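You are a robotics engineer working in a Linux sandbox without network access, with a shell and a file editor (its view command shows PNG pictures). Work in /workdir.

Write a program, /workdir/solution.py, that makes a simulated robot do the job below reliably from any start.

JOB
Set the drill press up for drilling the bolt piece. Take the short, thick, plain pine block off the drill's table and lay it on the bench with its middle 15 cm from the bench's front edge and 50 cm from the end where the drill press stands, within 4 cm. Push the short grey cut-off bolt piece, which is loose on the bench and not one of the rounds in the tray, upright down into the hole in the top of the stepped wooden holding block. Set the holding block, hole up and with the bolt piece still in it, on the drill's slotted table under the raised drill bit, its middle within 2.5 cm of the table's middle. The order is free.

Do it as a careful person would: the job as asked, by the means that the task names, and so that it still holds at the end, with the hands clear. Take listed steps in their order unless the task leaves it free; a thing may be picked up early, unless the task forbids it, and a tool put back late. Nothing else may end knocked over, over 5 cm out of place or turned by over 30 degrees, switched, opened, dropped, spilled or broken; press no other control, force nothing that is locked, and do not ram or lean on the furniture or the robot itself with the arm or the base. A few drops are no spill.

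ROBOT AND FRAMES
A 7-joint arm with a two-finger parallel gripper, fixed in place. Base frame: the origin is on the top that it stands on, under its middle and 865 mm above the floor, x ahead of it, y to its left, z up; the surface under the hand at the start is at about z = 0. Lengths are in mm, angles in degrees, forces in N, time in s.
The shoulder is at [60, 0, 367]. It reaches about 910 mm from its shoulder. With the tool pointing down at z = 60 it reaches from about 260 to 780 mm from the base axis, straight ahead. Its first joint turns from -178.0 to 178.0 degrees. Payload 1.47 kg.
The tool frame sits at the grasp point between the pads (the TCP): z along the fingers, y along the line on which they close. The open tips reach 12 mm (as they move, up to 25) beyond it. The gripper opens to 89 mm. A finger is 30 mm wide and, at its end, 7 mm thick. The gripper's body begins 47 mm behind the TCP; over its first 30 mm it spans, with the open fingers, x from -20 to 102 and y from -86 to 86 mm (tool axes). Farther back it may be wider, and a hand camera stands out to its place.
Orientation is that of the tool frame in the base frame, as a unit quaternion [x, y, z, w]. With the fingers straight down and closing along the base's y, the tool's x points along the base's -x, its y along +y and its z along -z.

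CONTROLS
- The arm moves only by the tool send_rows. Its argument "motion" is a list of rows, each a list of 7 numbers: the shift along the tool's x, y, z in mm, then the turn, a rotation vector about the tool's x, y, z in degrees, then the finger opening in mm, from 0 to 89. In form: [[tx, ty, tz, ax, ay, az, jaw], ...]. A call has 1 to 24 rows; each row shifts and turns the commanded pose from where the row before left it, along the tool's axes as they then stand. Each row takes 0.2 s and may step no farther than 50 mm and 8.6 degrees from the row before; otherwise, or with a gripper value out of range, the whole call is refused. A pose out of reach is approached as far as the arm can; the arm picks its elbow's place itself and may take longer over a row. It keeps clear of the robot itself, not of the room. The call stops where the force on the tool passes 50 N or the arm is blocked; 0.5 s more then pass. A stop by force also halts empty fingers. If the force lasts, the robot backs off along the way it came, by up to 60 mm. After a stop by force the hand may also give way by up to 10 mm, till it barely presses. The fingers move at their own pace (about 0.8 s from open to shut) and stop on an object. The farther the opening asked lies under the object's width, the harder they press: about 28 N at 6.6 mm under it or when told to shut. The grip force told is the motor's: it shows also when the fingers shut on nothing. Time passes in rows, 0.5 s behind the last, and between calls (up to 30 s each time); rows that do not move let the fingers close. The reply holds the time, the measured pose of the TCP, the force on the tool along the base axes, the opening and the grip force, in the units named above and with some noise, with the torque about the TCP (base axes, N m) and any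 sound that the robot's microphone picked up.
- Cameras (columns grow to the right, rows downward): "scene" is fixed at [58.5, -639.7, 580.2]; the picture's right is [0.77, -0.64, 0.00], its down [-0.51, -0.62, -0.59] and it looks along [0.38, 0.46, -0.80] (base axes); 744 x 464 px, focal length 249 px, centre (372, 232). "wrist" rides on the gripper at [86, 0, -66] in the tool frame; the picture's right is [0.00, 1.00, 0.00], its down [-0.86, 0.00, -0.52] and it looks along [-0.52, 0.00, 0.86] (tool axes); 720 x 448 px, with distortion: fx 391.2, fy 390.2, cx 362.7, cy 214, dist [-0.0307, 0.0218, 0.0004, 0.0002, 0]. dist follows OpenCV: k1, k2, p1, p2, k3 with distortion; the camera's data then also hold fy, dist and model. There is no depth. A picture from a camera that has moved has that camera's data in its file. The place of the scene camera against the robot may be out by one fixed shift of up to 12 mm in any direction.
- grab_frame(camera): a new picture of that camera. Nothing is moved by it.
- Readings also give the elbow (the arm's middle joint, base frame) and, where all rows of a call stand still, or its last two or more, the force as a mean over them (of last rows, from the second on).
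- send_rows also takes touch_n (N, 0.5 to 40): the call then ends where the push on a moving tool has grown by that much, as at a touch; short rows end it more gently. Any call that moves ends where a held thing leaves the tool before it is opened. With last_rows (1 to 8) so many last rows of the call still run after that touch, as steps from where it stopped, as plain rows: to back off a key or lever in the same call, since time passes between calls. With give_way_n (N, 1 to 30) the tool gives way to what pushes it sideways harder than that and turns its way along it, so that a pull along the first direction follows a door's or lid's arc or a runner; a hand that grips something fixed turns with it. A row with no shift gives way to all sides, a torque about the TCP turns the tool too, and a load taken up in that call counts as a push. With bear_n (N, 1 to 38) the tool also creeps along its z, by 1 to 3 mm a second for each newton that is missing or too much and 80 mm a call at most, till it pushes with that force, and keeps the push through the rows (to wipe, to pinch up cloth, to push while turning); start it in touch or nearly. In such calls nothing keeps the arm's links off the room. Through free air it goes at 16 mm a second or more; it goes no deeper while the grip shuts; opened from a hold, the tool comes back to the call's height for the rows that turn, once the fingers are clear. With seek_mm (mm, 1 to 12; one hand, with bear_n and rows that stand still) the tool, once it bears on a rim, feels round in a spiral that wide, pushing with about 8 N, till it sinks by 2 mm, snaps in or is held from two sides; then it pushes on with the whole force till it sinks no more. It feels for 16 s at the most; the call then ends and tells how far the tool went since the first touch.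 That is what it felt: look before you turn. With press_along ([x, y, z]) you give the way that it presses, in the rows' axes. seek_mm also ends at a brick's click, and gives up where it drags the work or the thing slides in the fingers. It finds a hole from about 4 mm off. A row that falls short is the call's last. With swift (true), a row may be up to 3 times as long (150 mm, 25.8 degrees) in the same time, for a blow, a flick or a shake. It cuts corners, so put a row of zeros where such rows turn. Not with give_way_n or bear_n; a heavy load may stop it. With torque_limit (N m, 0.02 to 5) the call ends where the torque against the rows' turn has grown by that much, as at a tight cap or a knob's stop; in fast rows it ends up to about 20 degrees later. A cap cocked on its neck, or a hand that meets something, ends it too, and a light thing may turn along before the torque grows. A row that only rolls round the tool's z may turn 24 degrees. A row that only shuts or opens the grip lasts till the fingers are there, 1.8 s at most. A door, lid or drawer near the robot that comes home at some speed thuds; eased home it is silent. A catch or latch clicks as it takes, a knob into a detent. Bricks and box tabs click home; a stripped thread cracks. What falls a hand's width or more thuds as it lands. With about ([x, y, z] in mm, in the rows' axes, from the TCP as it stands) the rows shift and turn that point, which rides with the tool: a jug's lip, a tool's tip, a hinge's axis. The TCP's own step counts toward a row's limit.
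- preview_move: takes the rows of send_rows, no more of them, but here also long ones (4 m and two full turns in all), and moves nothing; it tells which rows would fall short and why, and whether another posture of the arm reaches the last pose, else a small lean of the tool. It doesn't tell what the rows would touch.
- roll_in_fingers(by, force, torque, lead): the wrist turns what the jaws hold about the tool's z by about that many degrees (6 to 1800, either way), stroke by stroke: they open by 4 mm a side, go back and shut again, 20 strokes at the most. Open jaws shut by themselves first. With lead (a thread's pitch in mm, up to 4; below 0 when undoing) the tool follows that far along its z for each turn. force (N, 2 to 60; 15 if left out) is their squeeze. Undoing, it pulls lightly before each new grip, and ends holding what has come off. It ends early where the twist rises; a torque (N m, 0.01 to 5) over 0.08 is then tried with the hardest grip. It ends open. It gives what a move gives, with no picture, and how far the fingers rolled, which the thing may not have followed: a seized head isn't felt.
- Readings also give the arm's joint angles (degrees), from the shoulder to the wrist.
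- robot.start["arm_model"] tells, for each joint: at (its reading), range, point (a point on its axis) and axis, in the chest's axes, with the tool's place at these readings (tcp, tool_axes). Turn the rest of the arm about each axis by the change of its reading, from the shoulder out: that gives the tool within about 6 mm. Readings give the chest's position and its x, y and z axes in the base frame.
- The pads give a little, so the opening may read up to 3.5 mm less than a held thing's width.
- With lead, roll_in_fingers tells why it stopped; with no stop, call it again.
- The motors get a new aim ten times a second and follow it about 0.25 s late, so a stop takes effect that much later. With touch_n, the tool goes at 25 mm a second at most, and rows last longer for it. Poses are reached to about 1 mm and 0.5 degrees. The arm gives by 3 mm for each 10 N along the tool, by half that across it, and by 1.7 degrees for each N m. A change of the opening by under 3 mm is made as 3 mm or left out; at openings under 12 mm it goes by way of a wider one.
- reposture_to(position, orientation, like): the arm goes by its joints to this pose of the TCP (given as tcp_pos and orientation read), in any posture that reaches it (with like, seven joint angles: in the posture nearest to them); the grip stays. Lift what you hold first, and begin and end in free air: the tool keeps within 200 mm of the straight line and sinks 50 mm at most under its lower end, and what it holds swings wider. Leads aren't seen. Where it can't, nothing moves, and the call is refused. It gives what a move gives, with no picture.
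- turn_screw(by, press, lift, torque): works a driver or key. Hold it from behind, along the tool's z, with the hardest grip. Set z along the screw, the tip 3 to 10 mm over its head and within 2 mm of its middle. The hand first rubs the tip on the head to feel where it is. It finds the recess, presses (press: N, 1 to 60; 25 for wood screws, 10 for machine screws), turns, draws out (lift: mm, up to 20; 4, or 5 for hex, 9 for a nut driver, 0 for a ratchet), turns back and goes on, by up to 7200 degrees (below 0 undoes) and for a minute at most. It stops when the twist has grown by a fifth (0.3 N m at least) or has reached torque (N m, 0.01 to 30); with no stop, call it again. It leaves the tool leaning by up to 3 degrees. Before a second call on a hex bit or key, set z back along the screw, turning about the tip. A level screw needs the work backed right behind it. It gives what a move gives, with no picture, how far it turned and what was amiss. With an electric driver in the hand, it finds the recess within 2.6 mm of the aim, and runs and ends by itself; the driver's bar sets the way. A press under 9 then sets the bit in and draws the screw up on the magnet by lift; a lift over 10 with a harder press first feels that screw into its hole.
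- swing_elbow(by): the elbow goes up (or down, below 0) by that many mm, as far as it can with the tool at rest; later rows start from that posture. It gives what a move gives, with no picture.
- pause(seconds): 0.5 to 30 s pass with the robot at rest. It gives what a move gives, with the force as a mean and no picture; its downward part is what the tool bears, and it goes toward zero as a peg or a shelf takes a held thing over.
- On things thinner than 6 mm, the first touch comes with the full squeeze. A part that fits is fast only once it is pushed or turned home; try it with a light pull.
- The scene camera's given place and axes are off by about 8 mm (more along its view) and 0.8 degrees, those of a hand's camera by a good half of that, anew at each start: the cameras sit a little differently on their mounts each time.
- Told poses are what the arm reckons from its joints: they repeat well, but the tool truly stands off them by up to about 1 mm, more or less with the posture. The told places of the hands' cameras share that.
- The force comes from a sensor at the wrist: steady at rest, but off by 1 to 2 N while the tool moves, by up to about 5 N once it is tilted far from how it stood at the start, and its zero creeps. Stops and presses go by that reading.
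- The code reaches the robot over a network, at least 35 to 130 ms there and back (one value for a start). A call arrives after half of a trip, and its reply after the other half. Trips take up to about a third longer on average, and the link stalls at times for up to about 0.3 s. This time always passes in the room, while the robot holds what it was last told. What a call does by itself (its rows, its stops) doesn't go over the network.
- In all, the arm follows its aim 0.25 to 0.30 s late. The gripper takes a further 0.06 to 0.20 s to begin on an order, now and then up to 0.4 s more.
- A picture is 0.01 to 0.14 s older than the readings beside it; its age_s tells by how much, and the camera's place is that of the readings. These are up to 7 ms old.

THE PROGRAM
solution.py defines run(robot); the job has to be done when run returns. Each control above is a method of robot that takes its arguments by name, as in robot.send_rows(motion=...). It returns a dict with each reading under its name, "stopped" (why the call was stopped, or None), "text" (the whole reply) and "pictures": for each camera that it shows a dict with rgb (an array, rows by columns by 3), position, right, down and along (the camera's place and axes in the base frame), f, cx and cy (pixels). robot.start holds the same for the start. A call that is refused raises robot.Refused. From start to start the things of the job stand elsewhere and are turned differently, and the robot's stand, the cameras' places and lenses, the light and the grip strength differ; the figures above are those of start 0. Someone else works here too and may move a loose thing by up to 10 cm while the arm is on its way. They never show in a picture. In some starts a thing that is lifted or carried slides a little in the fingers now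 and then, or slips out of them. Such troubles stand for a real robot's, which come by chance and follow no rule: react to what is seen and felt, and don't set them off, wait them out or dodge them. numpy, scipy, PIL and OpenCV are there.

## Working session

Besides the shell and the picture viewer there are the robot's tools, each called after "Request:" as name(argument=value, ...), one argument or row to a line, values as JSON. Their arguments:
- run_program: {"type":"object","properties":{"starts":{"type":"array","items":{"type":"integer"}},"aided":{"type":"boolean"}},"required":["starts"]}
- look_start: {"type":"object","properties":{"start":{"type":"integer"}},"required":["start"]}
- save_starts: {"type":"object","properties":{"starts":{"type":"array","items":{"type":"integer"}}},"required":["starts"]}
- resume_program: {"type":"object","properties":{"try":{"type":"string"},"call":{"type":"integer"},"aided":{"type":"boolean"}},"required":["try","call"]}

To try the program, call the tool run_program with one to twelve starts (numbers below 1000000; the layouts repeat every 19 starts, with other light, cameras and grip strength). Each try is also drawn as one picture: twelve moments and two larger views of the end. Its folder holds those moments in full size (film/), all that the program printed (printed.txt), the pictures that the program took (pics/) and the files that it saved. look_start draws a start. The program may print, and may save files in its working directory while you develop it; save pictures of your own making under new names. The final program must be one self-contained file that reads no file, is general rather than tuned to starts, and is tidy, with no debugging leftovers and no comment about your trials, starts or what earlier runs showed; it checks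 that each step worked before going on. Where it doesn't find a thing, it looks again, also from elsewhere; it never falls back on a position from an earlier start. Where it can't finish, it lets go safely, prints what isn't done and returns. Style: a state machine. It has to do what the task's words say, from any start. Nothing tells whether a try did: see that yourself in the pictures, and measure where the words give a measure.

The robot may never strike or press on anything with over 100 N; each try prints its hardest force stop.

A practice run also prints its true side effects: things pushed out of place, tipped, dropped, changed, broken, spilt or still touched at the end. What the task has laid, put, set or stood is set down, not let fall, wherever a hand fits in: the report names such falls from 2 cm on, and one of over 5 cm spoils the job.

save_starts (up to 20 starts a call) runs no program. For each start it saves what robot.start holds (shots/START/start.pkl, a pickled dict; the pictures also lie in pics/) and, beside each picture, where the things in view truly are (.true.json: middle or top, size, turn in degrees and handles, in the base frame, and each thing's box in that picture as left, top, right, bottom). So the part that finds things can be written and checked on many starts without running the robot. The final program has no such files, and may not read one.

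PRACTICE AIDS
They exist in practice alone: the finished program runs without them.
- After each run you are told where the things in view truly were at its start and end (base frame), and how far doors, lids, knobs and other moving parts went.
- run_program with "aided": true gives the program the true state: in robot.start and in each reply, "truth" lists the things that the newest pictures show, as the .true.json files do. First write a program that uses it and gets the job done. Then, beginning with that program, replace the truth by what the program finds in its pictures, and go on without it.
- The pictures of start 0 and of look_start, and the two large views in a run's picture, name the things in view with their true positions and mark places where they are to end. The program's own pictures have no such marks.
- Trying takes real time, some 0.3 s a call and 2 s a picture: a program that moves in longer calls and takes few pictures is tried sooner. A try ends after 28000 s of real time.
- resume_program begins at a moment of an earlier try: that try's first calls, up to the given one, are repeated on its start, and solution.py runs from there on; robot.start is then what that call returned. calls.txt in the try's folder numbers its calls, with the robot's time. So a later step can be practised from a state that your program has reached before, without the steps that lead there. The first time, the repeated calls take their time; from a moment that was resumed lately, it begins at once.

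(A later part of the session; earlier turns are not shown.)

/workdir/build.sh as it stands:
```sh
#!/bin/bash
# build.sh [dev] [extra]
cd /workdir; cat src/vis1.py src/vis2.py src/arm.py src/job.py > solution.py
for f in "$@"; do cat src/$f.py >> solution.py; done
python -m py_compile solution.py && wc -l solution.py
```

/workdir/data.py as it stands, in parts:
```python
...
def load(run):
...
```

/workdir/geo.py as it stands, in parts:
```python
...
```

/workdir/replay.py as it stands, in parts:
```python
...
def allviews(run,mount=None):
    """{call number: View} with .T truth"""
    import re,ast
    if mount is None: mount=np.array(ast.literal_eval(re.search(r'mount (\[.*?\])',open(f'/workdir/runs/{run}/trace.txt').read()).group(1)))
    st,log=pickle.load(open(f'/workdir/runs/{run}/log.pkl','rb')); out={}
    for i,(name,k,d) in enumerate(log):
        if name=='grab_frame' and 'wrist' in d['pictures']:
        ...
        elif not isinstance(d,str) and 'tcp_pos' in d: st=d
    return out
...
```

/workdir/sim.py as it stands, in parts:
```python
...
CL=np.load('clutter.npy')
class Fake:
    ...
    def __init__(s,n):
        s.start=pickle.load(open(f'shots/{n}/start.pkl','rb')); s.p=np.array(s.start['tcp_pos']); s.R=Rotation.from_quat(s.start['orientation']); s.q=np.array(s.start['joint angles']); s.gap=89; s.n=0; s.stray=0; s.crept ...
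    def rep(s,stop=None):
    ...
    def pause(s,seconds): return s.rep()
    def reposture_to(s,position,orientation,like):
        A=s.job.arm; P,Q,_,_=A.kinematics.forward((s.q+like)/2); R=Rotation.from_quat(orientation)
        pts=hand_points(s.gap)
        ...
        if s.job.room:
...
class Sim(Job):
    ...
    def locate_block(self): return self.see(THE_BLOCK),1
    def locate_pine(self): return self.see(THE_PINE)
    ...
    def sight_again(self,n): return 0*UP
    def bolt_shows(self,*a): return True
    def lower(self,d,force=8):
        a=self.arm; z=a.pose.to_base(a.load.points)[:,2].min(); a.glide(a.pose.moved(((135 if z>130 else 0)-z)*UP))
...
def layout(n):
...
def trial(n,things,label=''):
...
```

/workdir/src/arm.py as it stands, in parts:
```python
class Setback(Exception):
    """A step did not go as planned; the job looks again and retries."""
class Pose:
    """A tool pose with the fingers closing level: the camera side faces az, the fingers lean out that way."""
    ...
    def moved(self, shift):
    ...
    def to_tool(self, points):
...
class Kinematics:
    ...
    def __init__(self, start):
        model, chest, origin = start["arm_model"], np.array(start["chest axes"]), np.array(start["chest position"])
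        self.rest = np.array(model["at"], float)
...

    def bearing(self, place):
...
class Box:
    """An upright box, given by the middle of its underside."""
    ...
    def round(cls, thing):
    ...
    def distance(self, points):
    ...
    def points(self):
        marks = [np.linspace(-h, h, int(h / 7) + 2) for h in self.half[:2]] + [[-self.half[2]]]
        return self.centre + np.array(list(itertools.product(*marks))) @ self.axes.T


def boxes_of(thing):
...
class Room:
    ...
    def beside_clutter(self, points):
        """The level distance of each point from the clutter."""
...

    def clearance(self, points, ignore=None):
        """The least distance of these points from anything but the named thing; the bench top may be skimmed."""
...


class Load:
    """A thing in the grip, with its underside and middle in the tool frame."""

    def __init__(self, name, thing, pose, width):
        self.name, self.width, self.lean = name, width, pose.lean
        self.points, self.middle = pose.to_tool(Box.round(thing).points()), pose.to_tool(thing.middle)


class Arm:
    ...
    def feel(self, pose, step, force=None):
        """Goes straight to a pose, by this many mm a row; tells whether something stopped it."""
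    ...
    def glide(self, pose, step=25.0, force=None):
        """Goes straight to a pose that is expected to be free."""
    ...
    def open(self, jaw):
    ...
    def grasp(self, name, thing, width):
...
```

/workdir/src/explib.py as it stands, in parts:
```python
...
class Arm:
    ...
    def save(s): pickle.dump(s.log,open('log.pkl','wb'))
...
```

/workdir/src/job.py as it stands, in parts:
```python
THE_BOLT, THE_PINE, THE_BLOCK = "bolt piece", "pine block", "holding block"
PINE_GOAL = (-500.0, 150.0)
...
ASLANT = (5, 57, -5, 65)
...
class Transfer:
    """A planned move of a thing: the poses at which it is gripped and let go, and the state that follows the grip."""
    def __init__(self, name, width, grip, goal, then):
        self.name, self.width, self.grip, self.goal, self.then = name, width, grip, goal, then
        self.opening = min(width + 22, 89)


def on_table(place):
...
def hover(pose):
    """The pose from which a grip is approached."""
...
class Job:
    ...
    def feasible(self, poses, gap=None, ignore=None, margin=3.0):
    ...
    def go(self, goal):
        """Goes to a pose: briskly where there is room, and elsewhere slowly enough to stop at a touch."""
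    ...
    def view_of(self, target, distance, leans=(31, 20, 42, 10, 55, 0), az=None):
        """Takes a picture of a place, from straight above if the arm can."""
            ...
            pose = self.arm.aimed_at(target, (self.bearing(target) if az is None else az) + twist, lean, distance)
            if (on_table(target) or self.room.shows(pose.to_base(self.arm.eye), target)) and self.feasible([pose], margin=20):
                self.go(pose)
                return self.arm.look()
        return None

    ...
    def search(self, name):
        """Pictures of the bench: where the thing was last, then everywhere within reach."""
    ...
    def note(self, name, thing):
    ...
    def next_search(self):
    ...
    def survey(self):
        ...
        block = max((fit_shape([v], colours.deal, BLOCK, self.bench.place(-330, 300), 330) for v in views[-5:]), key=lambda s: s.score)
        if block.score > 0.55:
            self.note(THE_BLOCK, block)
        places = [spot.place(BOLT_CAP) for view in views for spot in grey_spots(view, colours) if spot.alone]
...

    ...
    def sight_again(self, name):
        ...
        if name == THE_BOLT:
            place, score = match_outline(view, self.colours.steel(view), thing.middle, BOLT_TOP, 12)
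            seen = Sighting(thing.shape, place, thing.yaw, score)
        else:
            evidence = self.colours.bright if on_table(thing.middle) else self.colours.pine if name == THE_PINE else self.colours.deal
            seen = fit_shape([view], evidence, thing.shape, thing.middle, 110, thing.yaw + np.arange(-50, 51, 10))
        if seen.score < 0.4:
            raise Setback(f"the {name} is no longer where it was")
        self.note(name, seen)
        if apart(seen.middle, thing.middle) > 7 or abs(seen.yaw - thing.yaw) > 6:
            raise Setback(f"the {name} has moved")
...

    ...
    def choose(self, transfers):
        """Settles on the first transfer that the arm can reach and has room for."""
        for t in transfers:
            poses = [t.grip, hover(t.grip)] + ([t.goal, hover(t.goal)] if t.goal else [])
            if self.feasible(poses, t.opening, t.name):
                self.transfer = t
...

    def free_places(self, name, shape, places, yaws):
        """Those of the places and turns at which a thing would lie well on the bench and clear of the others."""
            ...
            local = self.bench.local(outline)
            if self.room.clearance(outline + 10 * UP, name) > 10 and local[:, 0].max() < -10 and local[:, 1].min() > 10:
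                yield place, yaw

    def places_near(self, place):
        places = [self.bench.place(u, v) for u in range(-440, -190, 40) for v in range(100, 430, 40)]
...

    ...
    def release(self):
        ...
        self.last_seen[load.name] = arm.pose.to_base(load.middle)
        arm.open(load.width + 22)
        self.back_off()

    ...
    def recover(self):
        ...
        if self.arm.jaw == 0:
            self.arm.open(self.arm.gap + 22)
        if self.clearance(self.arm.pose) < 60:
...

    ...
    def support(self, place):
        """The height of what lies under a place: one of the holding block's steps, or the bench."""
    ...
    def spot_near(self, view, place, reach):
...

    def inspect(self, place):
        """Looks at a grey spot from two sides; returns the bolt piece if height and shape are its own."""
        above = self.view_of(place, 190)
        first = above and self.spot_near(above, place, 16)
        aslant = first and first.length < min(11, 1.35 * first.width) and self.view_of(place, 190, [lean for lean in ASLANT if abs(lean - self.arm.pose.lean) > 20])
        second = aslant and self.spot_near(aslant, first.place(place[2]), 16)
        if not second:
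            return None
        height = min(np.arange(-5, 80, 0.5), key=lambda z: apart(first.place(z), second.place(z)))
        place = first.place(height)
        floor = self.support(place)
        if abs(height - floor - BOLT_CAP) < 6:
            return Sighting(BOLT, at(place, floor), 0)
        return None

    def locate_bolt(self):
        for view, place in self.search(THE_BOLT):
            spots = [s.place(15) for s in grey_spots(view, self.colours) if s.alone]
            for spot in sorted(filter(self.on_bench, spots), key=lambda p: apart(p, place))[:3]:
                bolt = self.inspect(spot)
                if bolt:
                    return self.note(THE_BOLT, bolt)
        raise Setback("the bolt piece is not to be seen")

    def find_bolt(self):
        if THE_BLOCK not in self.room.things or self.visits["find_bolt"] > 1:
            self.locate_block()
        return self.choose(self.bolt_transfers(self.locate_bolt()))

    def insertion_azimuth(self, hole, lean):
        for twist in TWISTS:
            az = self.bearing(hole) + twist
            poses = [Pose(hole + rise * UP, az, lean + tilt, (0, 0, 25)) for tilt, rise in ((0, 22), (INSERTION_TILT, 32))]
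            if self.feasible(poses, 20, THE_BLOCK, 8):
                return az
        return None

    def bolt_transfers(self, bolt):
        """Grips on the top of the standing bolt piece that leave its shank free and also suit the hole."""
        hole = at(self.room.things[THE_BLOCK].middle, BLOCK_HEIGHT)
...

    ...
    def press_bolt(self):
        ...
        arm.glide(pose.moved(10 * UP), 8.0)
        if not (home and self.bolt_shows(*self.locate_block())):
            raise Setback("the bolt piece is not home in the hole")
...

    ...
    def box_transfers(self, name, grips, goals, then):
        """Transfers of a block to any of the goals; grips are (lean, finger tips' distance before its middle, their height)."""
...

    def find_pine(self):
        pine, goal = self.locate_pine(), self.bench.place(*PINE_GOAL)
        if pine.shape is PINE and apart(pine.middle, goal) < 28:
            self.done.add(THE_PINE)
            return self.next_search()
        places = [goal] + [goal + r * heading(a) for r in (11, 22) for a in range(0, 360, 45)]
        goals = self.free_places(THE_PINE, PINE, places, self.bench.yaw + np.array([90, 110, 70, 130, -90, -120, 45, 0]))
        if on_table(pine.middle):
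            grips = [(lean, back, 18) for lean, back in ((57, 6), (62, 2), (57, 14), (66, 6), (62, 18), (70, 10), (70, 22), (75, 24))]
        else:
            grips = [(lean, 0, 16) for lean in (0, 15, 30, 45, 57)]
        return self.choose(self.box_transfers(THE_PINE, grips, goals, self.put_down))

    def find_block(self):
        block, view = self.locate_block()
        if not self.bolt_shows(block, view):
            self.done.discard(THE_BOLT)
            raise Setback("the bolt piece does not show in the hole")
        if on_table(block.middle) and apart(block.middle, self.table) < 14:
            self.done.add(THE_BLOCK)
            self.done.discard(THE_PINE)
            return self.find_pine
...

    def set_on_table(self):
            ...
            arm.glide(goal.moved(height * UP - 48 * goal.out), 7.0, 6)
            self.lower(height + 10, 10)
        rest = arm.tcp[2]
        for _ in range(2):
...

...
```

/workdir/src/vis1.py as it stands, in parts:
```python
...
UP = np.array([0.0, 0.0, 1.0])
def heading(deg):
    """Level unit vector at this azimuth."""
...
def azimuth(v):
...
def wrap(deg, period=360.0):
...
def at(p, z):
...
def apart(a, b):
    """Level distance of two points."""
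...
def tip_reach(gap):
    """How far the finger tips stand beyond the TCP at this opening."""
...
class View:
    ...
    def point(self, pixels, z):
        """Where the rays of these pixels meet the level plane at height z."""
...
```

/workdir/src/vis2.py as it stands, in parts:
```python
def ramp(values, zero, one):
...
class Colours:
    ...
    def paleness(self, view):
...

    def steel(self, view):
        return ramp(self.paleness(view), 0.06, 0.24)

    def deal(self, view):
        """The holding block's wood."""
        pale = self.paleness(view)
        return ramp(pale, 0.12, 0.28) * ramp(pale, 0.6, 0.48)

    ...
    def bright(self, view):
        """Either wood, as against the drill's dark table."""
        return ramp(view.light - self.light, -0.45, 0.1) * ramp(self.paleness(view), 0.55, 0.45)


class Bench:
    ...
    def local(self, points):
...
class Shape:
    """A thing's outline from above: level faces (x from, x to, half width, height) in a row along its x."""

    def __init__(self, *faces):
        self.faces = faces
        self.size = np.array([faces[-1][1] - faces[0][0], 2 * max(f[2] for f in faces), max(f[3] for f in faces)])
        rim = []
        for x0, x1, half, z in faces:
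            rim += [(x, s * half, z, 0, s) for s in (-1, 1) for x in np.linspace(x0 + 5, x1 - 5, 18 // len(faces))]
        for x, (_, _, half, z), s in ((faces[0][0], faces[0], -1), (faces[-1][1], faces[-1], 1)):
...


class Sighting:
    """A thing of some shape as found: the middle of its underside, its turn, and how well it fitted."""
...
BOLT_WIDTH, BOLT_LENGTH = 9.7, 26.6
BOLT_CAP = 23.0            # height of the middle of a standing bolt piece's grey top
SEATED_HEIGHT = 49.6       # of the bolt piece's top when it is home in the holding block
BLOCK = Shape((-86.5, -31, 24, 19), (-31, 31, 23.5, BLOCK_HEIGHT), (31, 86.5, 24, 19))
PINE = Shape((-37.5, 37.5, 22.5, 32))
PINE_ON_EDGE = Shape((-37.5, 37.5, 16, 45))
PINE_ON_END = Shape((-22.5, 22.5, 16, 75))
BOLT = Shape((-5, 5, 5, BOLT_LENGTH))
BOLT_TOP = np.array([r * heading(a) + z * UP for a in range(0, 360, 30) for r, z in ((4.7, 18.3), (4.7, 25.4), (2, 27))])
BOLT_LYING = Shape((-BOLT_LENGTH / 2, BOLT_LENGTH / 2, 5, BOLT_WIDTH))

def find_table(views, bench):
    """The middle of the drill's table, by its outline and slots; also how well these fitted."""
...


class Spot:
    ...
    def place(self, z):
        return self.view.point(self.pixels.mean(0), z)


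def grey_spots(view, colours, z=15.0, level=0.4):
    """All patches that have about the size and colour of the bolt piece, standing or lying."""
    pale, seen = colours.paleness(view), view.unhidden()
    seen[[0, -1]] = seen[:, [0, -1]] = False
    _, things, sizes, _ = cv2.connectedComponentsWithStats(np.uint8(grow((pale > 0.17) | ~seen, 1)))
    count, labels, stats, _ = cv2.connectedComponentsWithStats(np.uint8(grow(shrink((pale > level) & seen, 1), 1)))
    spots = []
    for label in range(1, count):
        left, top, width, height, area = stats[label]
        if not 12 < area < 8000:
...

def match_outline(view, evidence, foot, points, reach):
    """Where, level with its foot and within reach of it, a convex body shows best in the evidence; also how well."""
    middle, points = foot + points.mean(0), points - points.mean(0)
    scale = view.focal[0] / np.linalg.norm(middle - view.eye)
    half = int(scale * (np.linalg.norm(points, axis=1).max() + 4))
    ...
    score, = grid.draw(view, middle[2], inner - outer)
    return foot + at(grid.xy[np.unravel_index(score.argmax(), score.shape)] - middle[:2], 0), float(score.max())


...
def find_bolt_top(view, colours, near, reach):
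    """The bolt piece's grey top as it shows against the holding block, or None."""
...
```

View /workdir/v/l.png

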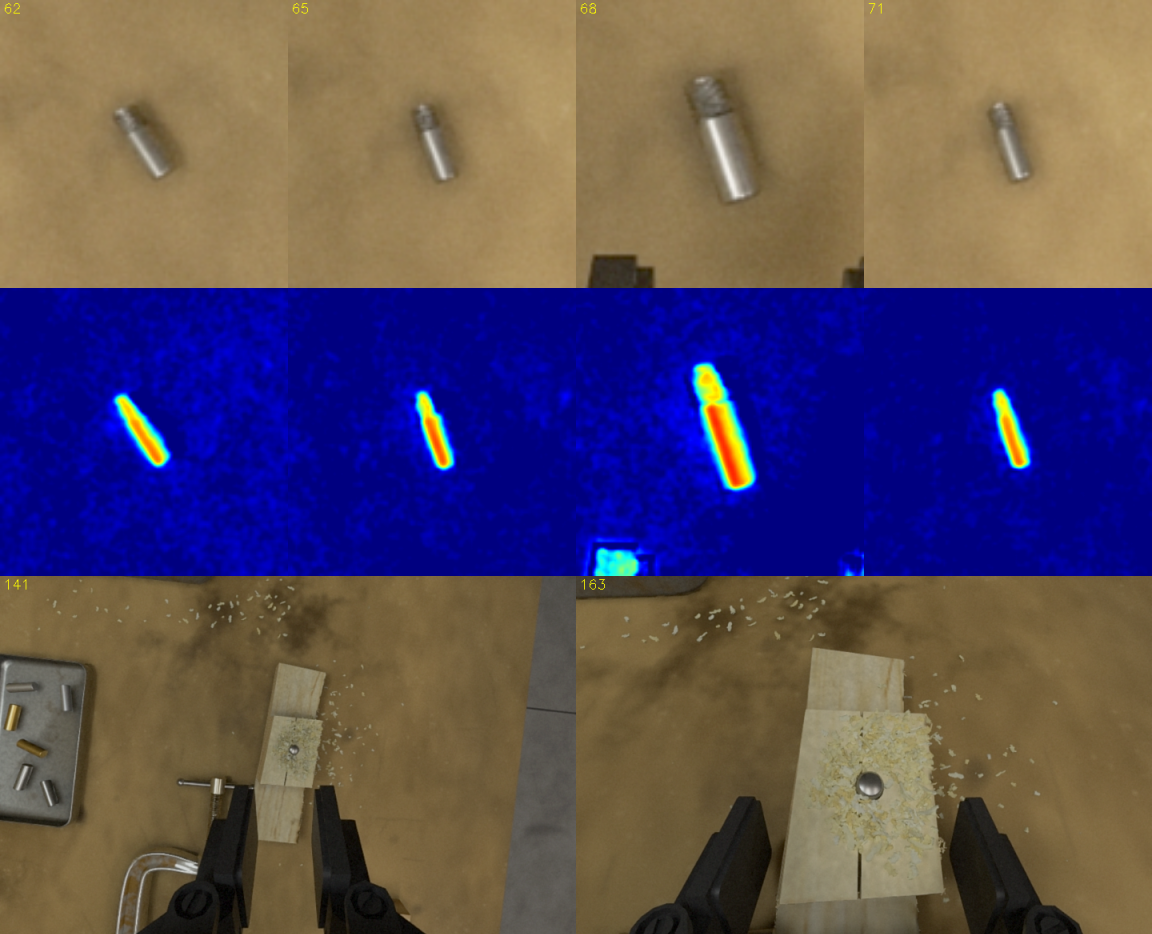

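```bash
cd /workdir && cp -r src src_010 && python - <<'E'
def sub(s,a,b):
    assert a in s, a
    return s.replace(a,b)
def cut(s,a,b,new):
    i=s.index(a); j=s.index(b,i); return s[:i]+new+s[j:]
p='src/vis2.py'; s=open(p).read()
s=sub(s,'''    """A thing's outline from above: level faces (x from, x to, half width, height) in a row along its x."""

    def __init__(self, *faces):
        self.faces = faces
''','''    """A thing's outline from above: level faces (x from, x to, half width, height) in a row along its x.

    For a thing that has tipped over, tops are the bearings from its x of the sides that may go on top.
    """

    def __init__(self, *faces, tops=()):
        self.faces, self.tops = faces, tops
''')
s=sub(s,"16, 45))","16, 45), tops=(90, 270))"); s=sub(s,"16, 75))","16, 75), tops=(90, 270))")
s=cut(s,"BOLT_TOP =","def find_table",'''BOLT_LYING = Shape((-BOLT_LENGTH / 2, BOLT_LENGTH / 2, 5, BOLT_WIDTH), tops=(0,))


''')
s=sub(s,'''        return ramp(view.light - self.light, -0.45, 0.1) * ramp(self.paleness(view), 0.55, 0.45)''','''        pale = self.paleness(view)
        return ramp(view.light - self.light, -0.45, 0.1) * ramp(pale, 0.04, 0.14) * ramp(pale, 0.55, 0.45)''')
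s=sub(s,'''    def steel(self, view):
        return ramp(self.paleness(view), 0.06, 0.24)
''','''    def steel(self, view, on_block):
        return ramp(self.paleness(view), *((0.42, 0.56) if on_block else (0.06, 0.24)))
''')
s=sub(s,'''        return self.view.point(self.pixels.mean(0), z)
''','''        return self.view.point(self.pixels.mean(0), z)

    def as_lying_bolt(self, floor):
        """The bolt piece that this streak would be, turned to its threaded end, which shines less."""
        places = self.view.point(self.pixels, floor + BOLT_WIDTH - 2)
        middle = places.mean(0)
        axis = np.linalg.eigh(np.cov(places.T))[1][:, -1]
        middle = middle + np.percentile((places - middle) @ axis, (1, 99)).mean() * axis
        along, shine = (places - middle) @ axis, np.exp(self.view.light[self.pixels[:, 1], self.pixels[:, 0]])
        duller = shine[along > 5].sum() < shine[along < -5].sum()
        return Sighting(BOLT_LYING, at(middle, floor), azimuth(axis if duller else -axis))
''')
s=cut(s,"def match_outline","    scale = view",'''def match_bolt(view, colours, bolt, reach):
    """Where, within reach of an earlier sighting, the outline of the bolt piece's grey part shows best."""
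    ring = np.array([heading(a) for a in range(0, 360, 30)])
    if bolt.shape is BOLT:
        points = np.concatenate([radius * ring + z * UP for radius, z in ((4.7, 18.3), (4.7, 25.4), (2, 27))])
    else:
        ring = 3.6 * ring[:, :2] @ [heading(bolt.yaw + 90), UP] + 6 * UP
        points = np.concatenate([ring + end * BOLT_LENGTH * heading(bolt.yaw) for end in (-0.5, 0.5)])
    evidence = colours.steel(view, bolt.middle[2] > 0)
    middle, points = bolt.middle + points.mean(0), points - points.mean(0)
''')
s=sub(s,'''    return foot + at(grid.xy[np.unravel_index(score.argmax(), score.shape)] - middle[:2], 0), float(score.max())''','''    shift = at(grid.xy[np.unravel_index(score.argmax(), score.shape)] - middle[:2], 0)
    return Sighting(bolt.shape, bolt.middle + shift, bolt.yaw, score.max())''')
open(p,'w').write(s)

p='src/arm.py'; s=open(p).read()
s=sub(s,"+ [[-self.half[2]]]","+ [[-self.half[2], self.half[2]]]")
s=sub(s,"with its underside and middle in","with points on it and the middle of its underside in")
s=sub(s,'''        self.points, self.middle = pose.to_tool(Box.round(thing).points()), pose.to_tool(thing.middle)
''','''        self.points = pose.to_tool(np.concatenate([box.points() for box in boxes_of(thing)]))
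        self.middle = pose.to_tool(thing.middle)
''')
open(p,'w').write(s)

p='src/job.py'; s=open(p).read()
s=sub(s,'''self.feasible([pose], margin=20):
                self.go(pose)
''','''self.feasible([pose], 89, margin=20):
                self.go(pose)
                if not self.arm.load:
                    self.arm.open(89)
''')
s=sub(s,'''            place, score = match_outline(view, self.colours.steel(view), thing.middle, BOLT_TOP, 12)
            seen = Sighting(thing.shape, place, thing.yaw, score)
''','''            seen = match_bolt(view, self.colours, thing, 14)
''')
s=sub(s,"        if seen.score < 0.4:","        if seen.score < 0.35:")
s=sub(s,"thing.middle) > 7 or abs(seen.yaw - thing.yaw) > 6:","thing.middle) > 4 + thing.shape.size[1] / 6 or abs(seen.yaw - thing.yaw) > 7:")
s=sub(s,'''            if block.score > 0.55:
                return self.note(THE_BLOCK, block), [view]''','''            if block.score > 0.55 or block.score > 0.42 and apart(block.middle, self.last_seen.get(THE_BLOCK, UP)) < 70:
                return self.note(THE_BLOCK, block), [view]''')
s=cut(s,"    def places_near","    def lower",'''    def handy_places(self, name, shape, reach):
        """Free places on the bench, with their bearings; first those that are roomy and at this reach."""
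        shoulder = self.arm.kinematics.points[0]
        places = [self.bench.place(u, v) for u in range(-520, -100, 30) for v in range(110, 400, 30)]
        places = [p for p in places if apart(p, self.bench.place(*PINE_GOAL)) > shape.size[0]]
        places.sort(key=lambda p: abs(apart(p, shoulder) - reach) - min(self.room.beside_clutter([p])[0], 130))
        free = (goal for p in places for goal in self.free_places(name, shape, [p], [self.bearing(p)], 35))
        return list(itertools.islice(free, 12))

    def moves(self, name, grips, goals, then):
        """Transfers to any of the goals (place, turn); grips are (lean, the finger tips' way short of the middle, their height)."""
        thing, goals = self.room.things[name], list(goals)
        turns = sorted((0, 180, 90, 270), key=lambda t: (t % 180, abs(wrap(thing.yaw + t - self.bearing(thing.middle)))))
        for turn, (lean, back, height) in itertools.product(turns, grips):
            width = thing.shape.size[0 if turn % 180 else 1]

            def pose(middle, az):
                return Pose(middle - back * heading(az) + height * UP, az, lean, (0, 0, tip_reach(width)))

            grip = pose(thing.middle, thing.yaw + turn)
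            if width < 78 and self.feasible([grip, hover(grip)], opening(width), name):
                ends = [turn] if thing.shape is BOLT_LYING else [turn % 180, turn % 180 - 180]
                yield from (Transfer(name, width, grip, pose(place, yaw + end), then) for place, yaw in goals for end in ends)

    def rightings(self, name, upright, grips):
        """Transfers that turn a tipped thing up again by a quarter turn of the hand; grips are as for moves."""
        thing, goals = self.room.things[name], self.handy_places(name, upright, 480)
        for top, (lean, back, height) in itertools.product(thing.shape.tops, grips):
            width, topward = thing.shape.size[0 if top % 180 else 1], heading(thing.yaw + top)
            grip = Pose(thing.middle + back * topward + height * UP, azimuth(-lean * topward), lean, (0, 0, tip_reach(width)))
            sole = grip.to_tool(thing.middle + (thing.shape.size[2] * UP - upright.size[2] * topward) / 2)
            if self.feasible([grip, hover(grip)], opening(width), name):
                yield from (Transfer(name, width, grip, Pose(place, yaw, lean - 90 * np.sign(lean), sole), self.put_down) for place, yaw in goals)

    def block_aside(self):
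        """Transfers that make room by moving the holding block to a handier place."""
        block = self.room.things.get(THE_BLOCK)
        if block and not on_table(block.middle):
            goals = [goal for goal in self.handy_places(THE_BLOCK, BLOCK, 600) if apart(goal[0], block.middle) > 50]
            yield from self.moves(THE_BLOCK, [(lean, 0, 26) for lean in (0, 15, 30, 45)], goals, self.put_down)

    def pick_up(self):
        arm, t = self.arm, self.transfer
        arm.open(opening(t.width))
        self.go(hover(t.grip))
        grip = t.grip.moved(self.sight_again(t.name))
        arm.glide(hover(grip))
        if self.room.things[t.name].shape is BOLT_LYING:
            arm.glide(grip.moved(4 * UP), 5.0, 8)
            arm.feel(grip.moved(-5 * UP), 0.7, 3)
            arm.glide(arm.pose.moved(2 * UP), 1.0)
        else:
            arm.glide(grip, 5.0, 8)
        self.sight_again(t.name)
        arm.grasp(t.name, self.room.things[t.name], t.width)
        del self.room.things[t.name]
        if not on_table(grip.tcp):
            arm.glide(hover(grip), 10.0)
        elif t.name == THE_PINE:
            arm.glide(grip.moved(10 * UP), 5.0)
        return t.then

''')
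s=sub(s,"def free_places(self, name, shape, places, yaws):","def free_places(self, name, shape, places, yaws, margin):")
s=sub(s,"if self.room.clearance(outline + 10 * UP, name) > 10 and","if self.room.distance(outline, name) > margin and")
s=sub(s,"        self.opening = min(width + 22, 89)\n\n","\n\ndef opening(width):\n    return min(width + 22, 89)\n\n")
s=sub(s,"        for t in transfers:","        for t in itertools.chain(transfers, self.block_aside()):")
s=sub(s,"self.feasible(poses, t.opening, t.name)","self.feasible(poses, opening(t.width), t.name)")
s=sub(s,"arm.open(load.width + 22)","arm.open(opening(load.width))")
s=sub(s,"self.arm.open(self.arm.gap + 22)","self.arm.open(opening(self.arm.gap))")
s=cut(s,"    def inspect","    def insertion_azimuth",'''    def inspect(self, place):
        """Looks at a grey spot from two sides; returns the bolt piece if shape and height are its own."""
        above = self.view_of(place, 190)
        first = above and self.spot_near(above, place, 16)
        standing = first and first.length < min(11, 1.45 * first.width)
        lying = first and 22 < first.length < 34 and first.width < 9.5 and self.room.beside_clutter([place])[0] > 0
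        aslant = (standing or lying) and self.view_of(place, 190, [lean for lean in ASLANT if abs(lean - self.arm.pose.lean) > 20])
        second = aslant and self.spot_near(aslant, first.place(place[2]), 16)
        if not second:
            return None
        height = min(np.arange(-5, 80, 0.5), key=lambda z: apart(first.place(z), second.place(z)))
        floor = self.support(first.place(height))
        if standing and abs(height - floor - BOLT_CAP) < 6:
            return Sighting(BOLT, at(first.place(height), floor), 0)
        return first.as_lying_bolt(floor) if lying and height - floor < 18 else None

    def locate_bolt(self):
        for view, place in self.search(THE_BOLT):
            spots = [s.place(15) for s in grey_spots(view, self.colours) if s.alone or self.room.beside_clutter([s.place(15)])[0] > 3]
            spots += [s.place(z + 8) for *_, z in BLOCK.faces[:2] for s in grey_spots(view, self.colours, z, 0.55) if self.support(s.place(z + 8)) == z]
            for spot in sorted(filter(self.on_bench, spots), key=lambda p: apart(p, place))[:3]:
                bolt = self.inspect(spot)
                if bolt:
                    return self.note(THE_BOLT, bolt)
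        raise Setback("the bolt piece is not to be seen")

    def find_bolt(self):
        block, views = self.locate_block()
        if self.visits["insert_bolt"] and self.bolt_in_hole(block, views):
            return self.press_bolt
        bolt = self.locate_bolt()
        if bolt.shape is BOLT:
            return self.choose(self.insertions(bolt))
        goals = [(place, yaw + 180) for place, yaw in self.handy_places(THE_BOLT, BLOCK, 580)]
        grips = [(lean, back, 1.2 + abs(lean) / 4) for lean in (0, 15, -15, 30) for back in (-lean / 3, 10, -10)]
        return self.choose(itertools.chain(self.rightings(THE_BOLT, BOLT, [(58, -1.5, 13.7), (54, -1.5, 13.1)]),
                                           self.moves(THE_BOLT, grips, goals, self.put_down)))

''')
s=sub(s,"def bolt_transfers","def insertions")
s=cut(s,"    def bolt_shows","    def find_pine",'''    def bolt_in_hole(self, block, views):
        """Whether the bolt piece's round top shows in the middle of the holding block."""
        tops = [find_bolt_top(view, self.colours, block.middle + (SEATED_HEIGHT - 1) * UP, 10) for view in views]
        tops = [top for top in tops if top is not None]
        if tops:
            self.last_seen[THE_BOLT] = tops[-1]
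        return bool(tops)

    # ---- the two blocks

''')
s=s.replace("self.bolt_shows(block, view)","self.bolt_in_hole(block, views)").replace("self.bolt_shows","self.bolt_in_hole").replace("block, view = self.locate_block()","block, views = self.locate_block()")
s=cut(s,"    def find_pine","    def find_block",'''    def find_pine(self):
        if THE_BLOCK not in self.room.things:
            self.locate_block()
        pine, goal = self.locate_pine(), self.bench.place(*PINE_GOAL)
        if pine.shape is PINE and apart(pine.middle, goal) < 28:
            self.done.add(THE_PINE)
            return self.next_search()
        height = pine.shape.size[2] / 2
        if on_table(pine.middle):
            grips = [(lean, back, height + 2) for lean, back in ((57, 6), (62, 2), (57, 14), (66, 6), (62, 18), (70, 10), (70, 22), (75, 24))]
        else:
            grips = [(lean, 0, height + more) for more in (0, 6) for lean in (0, 15, 30, 45, 57)]
        if pine.shape is PINE:
            places = [goal] + [goal + r * heading(a) for r in (11, 22) for a in range(0, 360, 45)]
            goals = self.free_places(THE_PINE, PINE, places, self.bench.yaw + np.array([90, 110, 70, 130, 45, 0]), 10)
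            direct = self.moves(THE_PINE, grips, goals, self.put_down)
        else:
            direct = self.rightings(THE_PINE, PINE, [(57, 0, height), (-33, 2, height)])
        return self.choose(itertools.chain(direct, self.moves(THE_PINE, grips, self.handy_places(THE_PINE, PINE, 560), self.put_down)))

''')
s=s.replace("self.box_transfers(","self.moves(")
s=sub(s,'''            self.lower(height + 10, 10)
''','''        self.lower(45, 10)
''')
open(p,'w').write(s)

p='src/arm.py'; s=open(p).read()
s=cut(s,"    def clearance(self, points","class Load",'''    def distance(self, points, ignore=None):
        """The least distance of these points from anything but the named thing and the bench top."""
        boxes = self.fixed + [box for name, thing in self.things.items() if name != ignore for box in boxes_of(thing)]
        beside, over = self.beside_clutter(points), points[:, 2] - self.CLUTTER_HEIGHT
        clutter = np.where(beside > 0, np.hypot(beside, over.clip(0)), over).min()
        return min(clutter, *(box.distance(points).min() for box in boxes))

    def clearance(self, points, ignore=None):
        """The same with the bench top, which may be skimmed."""
        return min(self.distance(points, ignore), points[:, 2].min() + 5)


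''')
open(p,'w').write(s)
E
./build.sh dev; sed -i 's/def bolt_shows(self,\*a): return True/def bolt_in_hole(self,*a): return self.visits["press_bolt"]>0/' sim.py
cat > fuzz.py <<'E'
from sim import *
import sim
kind=sys.argv[1]; rng=np.random.default_rng(int(sys.argv[2])); ok=0; N=int(sys.argv[3])
def free(p,r): 
    i,j=int((p[1]+100)/2),int((p[0]+900)/2); return not CL[max(i-r//2,64):i+r//2+1,j-r//2:j+r//2+1].any()
for i in range(N):
    n=int(rng.integers(19)); T=layout(n); d=lambda:rng.uniform(30,100)*heading(rng.uniform(0,360))
    while True:
        if kind=='lying': k,sh,p,y=THE_BOLT,BOLT_LYING,T[THE_BOLT][1]+rng.uniform()*(T[THE_BLOCK][1]-T[THE_BOLT][1])+.6*d(),rng.uniform(-180,180)
        if kind=='bolt': k,sh,p,y=THE_BOLT,BOLT,T[THE_BOLT][1]+d(),0
        if kind=='block': k,sh,p,y=THE_BLOCK,BLOCK,T[THE_BLOCK][1]+d(),rng.uniform(-30,30)
        if kind=='pine': k,sh,p,y=THE_PINE,PINE,T[THE_PINE][1]+d(),rng.uniform(-25,25)
        if kind=='fallen': k,sh,p,y=THE_PINE,[PINE,PINE_ON_EDGE,PINE_ON_END][rng.integers(3)],np.array([rng.uniform(-520,-190),rng.uniform(100,450),0]),rng.uniform(-90,90)
        pts=Box(p,y,sh.size).points()
        if kind=='pine':
            if np.abs(pts[:,:2]-(-80,450)).max()<85: break
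        elif all(free(q,6) for q in pts) and pts[:,1].min()>5 and all(Box(t[1],t[2],t[0].size).distance(pts).min()>4 for kk,t in T.items() if kk!=k): break
    T[k]=(sh,p,y); ok+=trial(n,T,f'{kind} {sh.size} {p} y{y:.0f}')
print(kind,ok,'of',N)
E
(timeout 550 python fuzz.py lying 1 25 > f1.txt 2>&1 &  timeout 550 python fuzz.py block 1 25 > f2.txt 2>&1; wait); tail -12 f1.txt f2.txt 2>/dev/null || (tail -n 12 f1.txt; tail -n 12 f2.txt)
```

```text
1368 solution.py
8 lying [27. 10. 10.] [-318.  285.    0.] y18 FAIL calls 230 picks 12 tilt 0 crept 55 1.3s []
lying 24 of 25
block 25 of 25
```

```bash
cd /workdir; (timeout 550 python fuzz.py pine 1 30 > f1.txt 2>&1 &  (timeout 270 python fuzz.py fallen 1 16; timeout 270 python fuzz.py bolt 1 20) > f2.txt 2>&1; wait); tail -n 12 f1.txt | cut -c1-170; tail -n 14 f2.txt| cut -c1-170
python - <<'E' | head -30
from sim import *
import sim
T=layout(8); T[THE_BOLT]=(BOLT_LYING,np.array([-318,285,0.]),18)
o=Sim.pick_up
def pu(s):
    t=s.transfer; sys.stdout.write(f'{t.name} {t.width} {s.bench.local(t.grip.tcp)} {t.grip.az:.0f} {t.grip.lean} -> {t.goal and (s.bench.local(t.goal.tcp),round(t.goal.az),t.goal.lean)}\n'); return o(s)
pu.__name__='pick_up'; Sim.pick_up=pu
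trial(8,T)
E
```

```text
9 pine [75. 45. 32.] [-96. 511. 135.] y-1 FAIL calls 312 picks 13 tilt 0 crept 55 2.2s []
4 pine [75. 45. 32.] [-91. 497. 135.] y-17 FAIL calls 304 picks 13 tilt 3 crept 55 7.5s []
15 pine [75. 45. 32.] [-89. 492. 135.] y-25 FAIL calls 301 picks 13 tilt 0 crept 55 3.1s []
1 pine [75. 45. 32.] [-37. 451. 135.] y-12 FAIL calls 313 picks 13 tilt 0 crept 55 6.0s []
17 pine [75. 45. 32.] [-65. 492. 135.] y-18 FAIL calls 301 picks 13 tilt 0 crept 55 4.5s []
18 pine [75. 45. 32.] [-85. 502. 135.] y-12 FAIL calls 301 picks 13 tilt 0 crept 55 3.6s []
pine 24 of 30
8 fallen [75. 32. 45.] [-272.  198.    0.] y-3 FAIL calls 64 picks 3 tilt 2 crept 55 41.6s ['put_down: there is no clear way']
8 fallen [45. 32. 75.] [-324.  191.    0.] y61 FAIL calls 68 picks 3 tilt 2 crept 55 40.9s ['put_down: there is no clear way']
8 fallen [75. 32. 45.] [-440.  190.    0.] y-77 FAIL calls 63 picks 3 tilt 1 crept 55 44.3s ['put_down: there is no clear way']
fallen 13 of 16
1 bolt [10. 10. 27.] [-390.  346.    0.] y0 FAIL calls 215 picks 12 tilt 0 crept 55 2.3s []
bolt 19 of 20
bolt piece 26.6 [-318.  285.   25.] 243 0.0 -> (array([-160.,  200.,   25.]), 406, 0.0)
bolt piece 10.0 [-160.  200.   26.] -44 0.0 -> (array([-160.,  200.,   26.]), 316, 0.0)
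bolt piece 10.0 [-160.  200.   26.] -44 0.0 -> (array([-160.,  200.,   26.]), 316, 0.0)
bolt piece 10.0 [-160.  200.   26.] -44 0.0 -> (array([-160.,  200.,   26.]), 316, 0.0)
bolt piece 10.0 [-160.  200.   26.] -44 0.0 -> (array([-160.,  200.,   26.]), 316, 0.0)
bolt piece 10.0 [-160.  200.   26.] -44 0.0 -> (array([-160.,  200.,   26.]), 316, 0.0)
bolt piece 10.0 [-160.  200.   26.] -44 0.0 -> (array([-160.,  200.,   26.]), 316, 0.0)
bolt piece 10.0 [-160.  200.   26.] -44 0.0 -> (array([-160.,  200.,   26.]), 316, 0.0)
bolt piece 10.0 [-160.  200.   26.] -44 0.0 -> (array([-160.,  200.,   26.]), 316, 0.0)
bolt piece 10.0 [-160.  200.   26.] -44 0.0 -> (array([-160.,  200.,   26.]), 316, 0.0)
bolt piece 10.0 [-160.  200.   26.] -44 0.0 -> (array([-160.,  200.,   26.]), 316, 0.0)
bolt piece 10.0 [-160.  200.   26.] -44 0.0 -> (array([-160.,  200.,   26.]), 316, 0.0)
8  FAIL calls 230 picks 12 tilt 0 crept 55 1.4s []
```

Request:
run_program(
  starts=[11,18],
  aided=true,
)

```text
start 11: the program ran to its end; ended at 282 s after 182 calls; force stops 0; side effects: none; picture: runs/011_start11/film.png
truly, at the start (base frame, mm): pine packer middle [658.0, -332.0, 151.0], turned -45.0 degrees; cut-off bolt piece middle [591.0, -206.0, 14.0], turned -154.0 degrees; holding block bore top [255.0, -475.0, 23.0], turned -45.0 degrees; split holding block middle [251.0, -471.0, 23.0], turned -45.0 degrees; top of the drill table top [672.0, -318.0, 135.0], turned -45.0 degrees
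truly, at the end (base frame, mm): pine packer middle [435.0, -414.0, 16.0], turned -71.0 degrees; holding block bore top [255.0, -474.0, 23.0], turned -45.0 degrees; split holding block middle [251.0, -470.0, 23.0], turned -45.0 degrees; top of the drill table top [672.0, -318.0, 135.0], turned -45.0 degrees; clamp screw middle [337.0, -174.0, 13.0], turned to -0.0 degrees (shut -6120.0, open 10440.0); right bench drawer middle [305.0, -303.0, -122.0], slid to 0.0 (shut 0.0, open 340.0); drill table middle [688.0, -298.0, 126.0], turned to -0.0 degrees (shut 0.0, open 60.0); 9.5 mm drill bit middle [681.0, -324.0, 260.0], turned -45.0 degrees; stock tray middle [523.0, -85.0, 8.0], turned -45.0 degrees; table collar middle [764.0, -225.0, 108.0], slid to -0.0 (shut 0.0, open 130.0); table lock lever middle [814.0, -220.0, 82.0], turned to 90.0 degrees (shut 0.0, open 90.0)
truly, parts that move: clamp screw turns from -6120 (shut) to 10440 (open) degrees: -0 at the start, -0 to -0 on the way, -0 at the end; drill table turns from 0 (shut) to 60 (open) degrees: 0 at the start, 0 to 0 on the way, -0 at the end; chuck collar turns from 0 (shut) to 360 (open) degrees: -0 at the start, -0 to -0 on the way, -0 at the end; chuck sleeve turns from -290 (shut) to 700 (open) degrees: 0 at the start, 0 to 0 on the way, 0 at the end; work lamp button slides from 0 (shut) to 3 (open) mm: -0 at the start, -0 to -0 on the way, -0 at the end; table collar slides from 0 (shut) to 130 (open) mm: -0 at the start, -0 to -0 on the way, -0 at the end; clamp pad slides from -34 (shut) to 58 (open) mm: 0 at the start, 0 to 0 on the way, 0 at the end; right bench drawer slides from 0 (shut) to 340 (open) mm: 0 at the start, 0 to 0 on the way, 0 at the end
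put_down: the pine block slipped out of the fingers
put_down: the pine block slipped out of the fingers
pick_up: the pine block has moved
put_down: there is no clear way
put_down: there is no clear way
put_down: there is no clear way
put_down: there is no clear way
put_down: there is no clear way
put_down: there is no clear way
put_down: there is no clear way
put_down: there is no clear way
put_down: there is no clear way
put_down: there is no clear way
Not done: the pine block does not lie at its place on the bench; the holding block does not stand on the middle of the drill's table

start 18: the program ran to its end; ended at 314 s after 249 calls; force stops 0; side effects: none; picture: runs/011_start18/film.png
truly, at the start (base frame, mm): pine packer middle [658.0, -332.0, 151.0], turned -45.0 degrees; cut-off bolt piece middle [404.0, -341.0, 14.0], turned 165.0 degrees; holding block bore top [287.0, -405.0, 23.0], turned -45.0 degrees; split holding block middle [283.0, -401.0, 23.0], turned -45.0 degrees; quill lock lever middle [610.0, -313.0, 407.0], turned to 90.0 degrees (shut 0.0, open 90.0); clamp screw middle [337.0, -174.0, 13.0], turned to -0.0 degrees (shut -6120.0, open 10440.0); start button middle [626.0, -359.0, 424.0], slid to -0.0 (shut 0.0, open 4.0); speed dial middle [636.0, -377.0, 454.0], turned to -0.0 degrees (shut 0.0, open 220.0); clamp pad middle [270.0, -107.0, 12.0], slid to 0.0 (shut -34.0, open 58.0); stop button middle [655.0, -384.0, 424.0], slid to -0.0 (shut 0.0, open 4.0); chuck collar middle [681.0, -324.0, 350.0], turned to -0.0 degrees (shut 0.0, open 360.0); chuck sleeve middle [681.0, -324.0, 326.0], turned to 0.0 degrees (shut -290.0, open 700.0); rusty screw clamp middle [288.0, -73.0, 12.0], turned -45.0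 degrees; quill middle [681.0, -324.0, 427.0], slid to -36.0 (shut -36.0, open 14.0); 9.5 mm drill bit middle [681.0, -324.0, 260.0], turned -45.0 degrees
truly, at the end (base frame, mm): pine packer middle [162.0, -230.0, 16.0], turned 45.0 degrees; holding block bore top [672.0, -322.0, 158.0], turned -44.0 degrees; split holding block middle [669.0, -317.0, 158.0], turned -44.0 degrees; top of the drill table top [672.0, -318.0, 135.0], turned -45.0 degrees; clamp screw middle [337.0, -174.0, 13.0], turned to -0.0 degrees (shut -6120.0, open 10440.0); clamp pad middle [270.0, -107.0, 12.0], slid to 0.0 (shut -34.0, open 58.0); rusty screw clamp middle [288.0, -73.0, 12.0], turned -45.0 degrees; right bench drawer middle [305.0, -303.0, -122.0], slid to 0.0 (shut 0.0, open 340.0); steel round middle [472.0, -62.0, 9.0], turned 70.0 degrees; aluminium round middle [537.0, -137.0, 9.0], turned 57.0 degrees; steel round middle [502.0, -51.0, 9.0], turned 30.0 degrees; vice screw middle [142.0, 99.0, 43.0], turned to -0.0 degrees (shut -4200.0, open 3540.0); brass round middle [519.0, -77.0, 9.0], turned 115.0 degrees; stock tray middle [523.0, -85.0, 8.0], turned -45.0 degrees; quill lock lever middle [610.0, -313.0, 407.0], turned to 90.0 degrees (shut 0.0, open 90.0); thread tap middle [297.0, 93.0, 9.0], turned 35.0 degrees
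truly, parts that move: quill lock lever turns from 0 (shut) to 90 (open) degrees: 90 at the start, 90 to 90 on the way, 90 at the end; clamp screw turns from -6120 (shut) to 10440 (open) degrees: -0 at the start, -0 to -0 on the way, -0 at the end; start button slides from 0 (shut) to 4 (open) mm: -0 at the start, -0 to -0 on the way, -0 at the end; speed dial turns from 0 (shut) to 220 (open) degrees: -0 at the start, -0 to -0 on the way, -0 at the end; clamp pad slides from -34 (shut) to 58 (open) mm: 0 at the start, 0 to 0 on the way, 0 at the end; stop button slides from 0 (shut) to 4 (open) mm: -0 at the start, -0 to -0 on the way, -0 at the end; chuck collar turns from 0 (shut) to 360 (open) degrees: -0 at the start, -0 to -0 on the way, -0 at the end; chuck sleeve turns from -290 (shut) to 700 (open) degrees: 0 at the start, 0 to 0 on the way, 0 at the end
put_down: the pine block slipped out of the fingers
pick_up: the pine block has moved
put_down: the holding block slipped out of the fingers
set_on_table: the holding block slipped out of the fingers
find_pine: the hand fell short of its place
find_pine: the hand fell short of its place
find_pine: the hand fell short of its place
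find_pine: the hand fell short of its place
find_pine: the hand fell short of its place
find_pine: the hand fell short of its place
find_pine: the hand fell short of its place
find_pine: the hand fell short of its place
Not done: the pine block does not lie at its place on the bench
```

```bash
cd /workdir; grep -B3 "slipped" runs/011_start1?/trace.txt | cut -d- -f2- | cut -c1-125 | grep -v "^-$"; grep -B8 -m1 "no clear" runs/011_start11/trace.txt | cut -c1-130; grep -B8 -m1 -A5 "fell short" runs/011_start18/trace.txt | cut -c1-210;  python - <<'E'
from replay import *
import glob
rows=[]
for d in sorted(glob.glob('runs/0[01]*_start*/trace.txt')):
    st,log=pickle.load(open(d.replace('trace.txt','log.pkl'),'rb')); q=st['joint angles']
    for n,k,r in log:
        if n=='reposture_to': rows.append((isinstance(r,str),*q,*k['like']))
        if not isinstance(r,str) and 'joint angles' in r: q=r['joint angles']
R=np.array(rows); np.save('repost.npy',R)
print(st['arm_model']['range'])
m=np.maximum(R[:,4],R[:,11])
for lo in (0,150,155,160,163,166,169,172):
    s=(m>=lo)&(m<{0:150,150:155,155:160}.get(lo,lo+3 if lo<172 else 999)); print(lo,s.sum(),int(R[s,0].sum()))
for r in np.unique(np.round(R[R[:,0]>0,1:]/6)*6,axis=0)[:14].astype(int): print(r[:7],r[7:])
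E
```

```text
== put_down
106 send 11 {'touch_n': 12} t149 [-105.2  321.2  175.9] az-45 l57 F [ 2.1  0.3 -1.8] g 44.9 27.9 [ -9  44 -31 126  -2 -40  26
107 repo 0  t150 [-132.3  298.4  157.2] az-45 l56 F [ 1.7  0.1 -1.5] g 0.0 11.4 [-24  41 -15 130   3 -46  12] the held thing 
runs/011_start11/trace.txt:!! put_down: the pine block slipped out of the fingers
143 send 3 {'touch_n': 12} t197 [-109.   291.5   94.4] az61 l30 F [-0.2  0.6 -1.5] g 75.2 27.6 [ -64   60   23   71   10   62
144 repo 0  t198 [-141.1  214.   109.9] az61 l30 F [ 0.1  0.9 -1.4] g 75.2 27.5 [ -73   54   22   79   10   64 -123] 
145 repo 0  t200 [-184.3  206.   107.5] az25 l30 F [ 0.7  0.6 -1.2] g 34.3 2.4 [-93  43  39 113  10  30 -96] the held thing l
runs/011_start11/trace.txt:!! put_down: the pine block slipped out of the fingers
97 repo 0  t131 [-169.2  218.1  160.4] az-17 l57 F [-0.6 -0.5 -0.1] g 44.9 27.2 [-116   59   58  137  -15  -24  -56] 
98 repo 0  t132 [-182.9  198.2  156.6] az-11 l57 F [-0.3 -0.2 -0.4] g 44.9 27.2 [-125   63   60  136  -23  -14  -59] 
99 repo 0  t133 [-192.3  174.6  146.5] az-8 l55 F [-1.5 -1.4 -0.7] g 26.0 1.9 [-130   65   62  134  -19   -5  -68] the held t
runs/011_start18/trace.txt:!! put_down: the pine block slipped out of the fingers
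157 send 5  t206 [-298.4  116.8   93.1] az-46 l0 F [ 0.   0.  -1.5] g 46.8 27.9 [-61  23   0 132   0  25 -14] 
== put_down
158 repo 0  t208 [-185.7  166.5   99.6] az-47 l-0 F [2.6 2.2 0.5] g 0.0 2.4 [-53  35   0 108   0  37  -6] the held thing left
runs/011_start18/trace.txt:!! put_down: the holding block slipped out of the fingers
181 send 5  t232 [-269.6  143.6   84.9] az-48 l57 F [-0.3 -0.2 -1.1] g 48.4 27.7 [-65  52   1 146 -14 -74  -6] 
== set_on_table
182 repo 0  t234 [-214.   212.4  135.8] az-47 l57 F [-0.1 -0.4  0.2] g 0.0 11.9 [-47  41  -2 145  -3 -63   1] the held thing 
runs/011_start18/trace.txt:!! set_on_table: the holding block slipped out of the fingers
172 send 1  t234 [-179.   214.5   83.2] az-71 l-0 F [-0.1  0.2 -0.5] g 66.7 0.0 [-46  38  -2 106   2  35  21] 
173 send 9 {'touch_n': 8} t236 [-180.   213.3   38.4] az-71 l0 F [-0.1  0.1 -0.5] g 66.7 0.1 [-46  44  -2 105   2  31  22] 
175 PIC  pin [-180.4  214.8   16. ] y-71 t0 cut [-263.8   45.4   36. ] y11 t0 spl [-269.5   45.4   23. ] y-45 t0
   note pine block [-179.6  215.5    0. ] y-70.2 s0.68 [75. 45. 32.]
176 send 1  t239 [-180.2  213.4   38.5] az-71 l0 F [-0.1  0.2 -0.4] g 44.9 27.5 [-46  44  -2 105   2  31  22] 
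177 send 1  t240 [-180.2  213.4   38.5] az-71 l0 F [-0.1  0.2 -0.3] g 44.9 28.0 [-46  44  -2 105   2  31  22] 
178 send 5  t242 [-180.   214.8   82.6] az-71 l0 F [-0.2 -0.2 -1.5] g 44.9 26.9 [-47  38  -1 107   1  35  22] 
== put_down
!! put_down: there is no clear way
228 repo 0  t300 [-234.9  396.   273.4] az-34 l56 F [-0.5  0.   0.4] g 88.8 0.1 [ 26  14 -52 153   2 -36  12] 
229 repo 0  t301 [-276.1  356.6  267.4] az-28 l52 F [0.1 0.  0.5] g 88.8 0.0 [ 39   2 -75 162 -14 -35   8] 
230 repo 0  t303 [-316.9  317.5  260.9] az-21 l49 F [-0.1 -0.2  0.2] g 88.8 0.1 [ 27 -26 -64 169  12 -25 -37] 
231 repo 0  t305 [-357.4  278.1  255. ] az-16 l45 F [-0.3 -0.1  0.3] g 88.8 0.0 [  8 -38 -47 171  50  -9 -80] 
232 repo 0  t306 [-398.7  238.   247.4] az-9 l42 F [-0.3 -0.1 -0.1] g 88.8 0.1 [-25 -40 -34 174  39  14 -84] 
233 repo 0  t307 [-439.3  198.6  240.9] az-3 l39 F [-0.3 -0.2  0. ] g 88.8 0.0 [-44 -43 -32 174  28  32 -91] 
234 reposture_to REFUSED it found no way there; nothing moved [126.63261615822786, -235.06915605376602, 228.67710315920365] [ -71.3  -36.2  -28.9  166.6   16.5   54.9 -114.2]
235 send 5  t308 [-440.8  197.2  241. ] az-3 l38 F [-0.6  0.   0. ] g 88.8 0.1 [-45 -43 -32 174  27  33 -91] 
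!! find_pine: the hand fell short of its place
== recover
== find_pine
236 reposture_to REFUSED it found no way there; nothing moved [126.63261615822786, -235.06915605376602, 228.67710315920365] [ -71.3  -36.2  -28.9  166.6   16.5   54.9 -114.2]
237 send 5  t309 [-441.1  196.2  240.7] az-3 l38 F [-0.3 -0.1 -0.1] g 88.8 0.0 [-45 -43 -31 174  27  33 -90] 
!! find_pine: the hand fell short of its place
[[-175.0, 175.0], [-116.0, 118.0], [-175.0, 175.0], [-3.0, 181.0], [-175.0, 175.0], [-95.0, 178.0], [-175.0, 175.0]]
0 722 0
150 274 0
155 201 0
160 103 0
163 119 1
166 78 3
169 75 0
172 73 32
[-144   36   72  168  -24    6  -78] [ -90   -6   60  168   90   12 -126]
[-138   36   60  156    6   30 -126] [-132   12   78  162   60   18 -144]
[ -90  -24  -24  162   24   72 -144] [ -48  -30  -30  174   48   24 -102]
[ -84  -12  -18  162   36   60 -144] [ -72  -36  -30  168   18   54 -114]
[ -78    0    6  162   30   24 -150] [ -72  -36  -30  168   18   54 -114]
[ -54  -30  -12  174   48   36 -108] [ -78  -36  -18  174   36   54 -126]
[-48 -42 -30 174  24  30 -90] [ -72  -36  -30  168   18   54 -114]
[-48 -42 -30 174  24  36 -90] [ -72  -36  -30  168   18   54 -114]
[ -48  -30  -12  174   48   30 -102] [ -78  -36  -18  174   36   54 -126]
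[-42 -42 -30 174  30  30 -90] [ -72  -36  -30  168   18   54 -114]
[ -42  -36  -18  174   66   24 -108] [ -66  -30  -24  168   42   54 -120]
```

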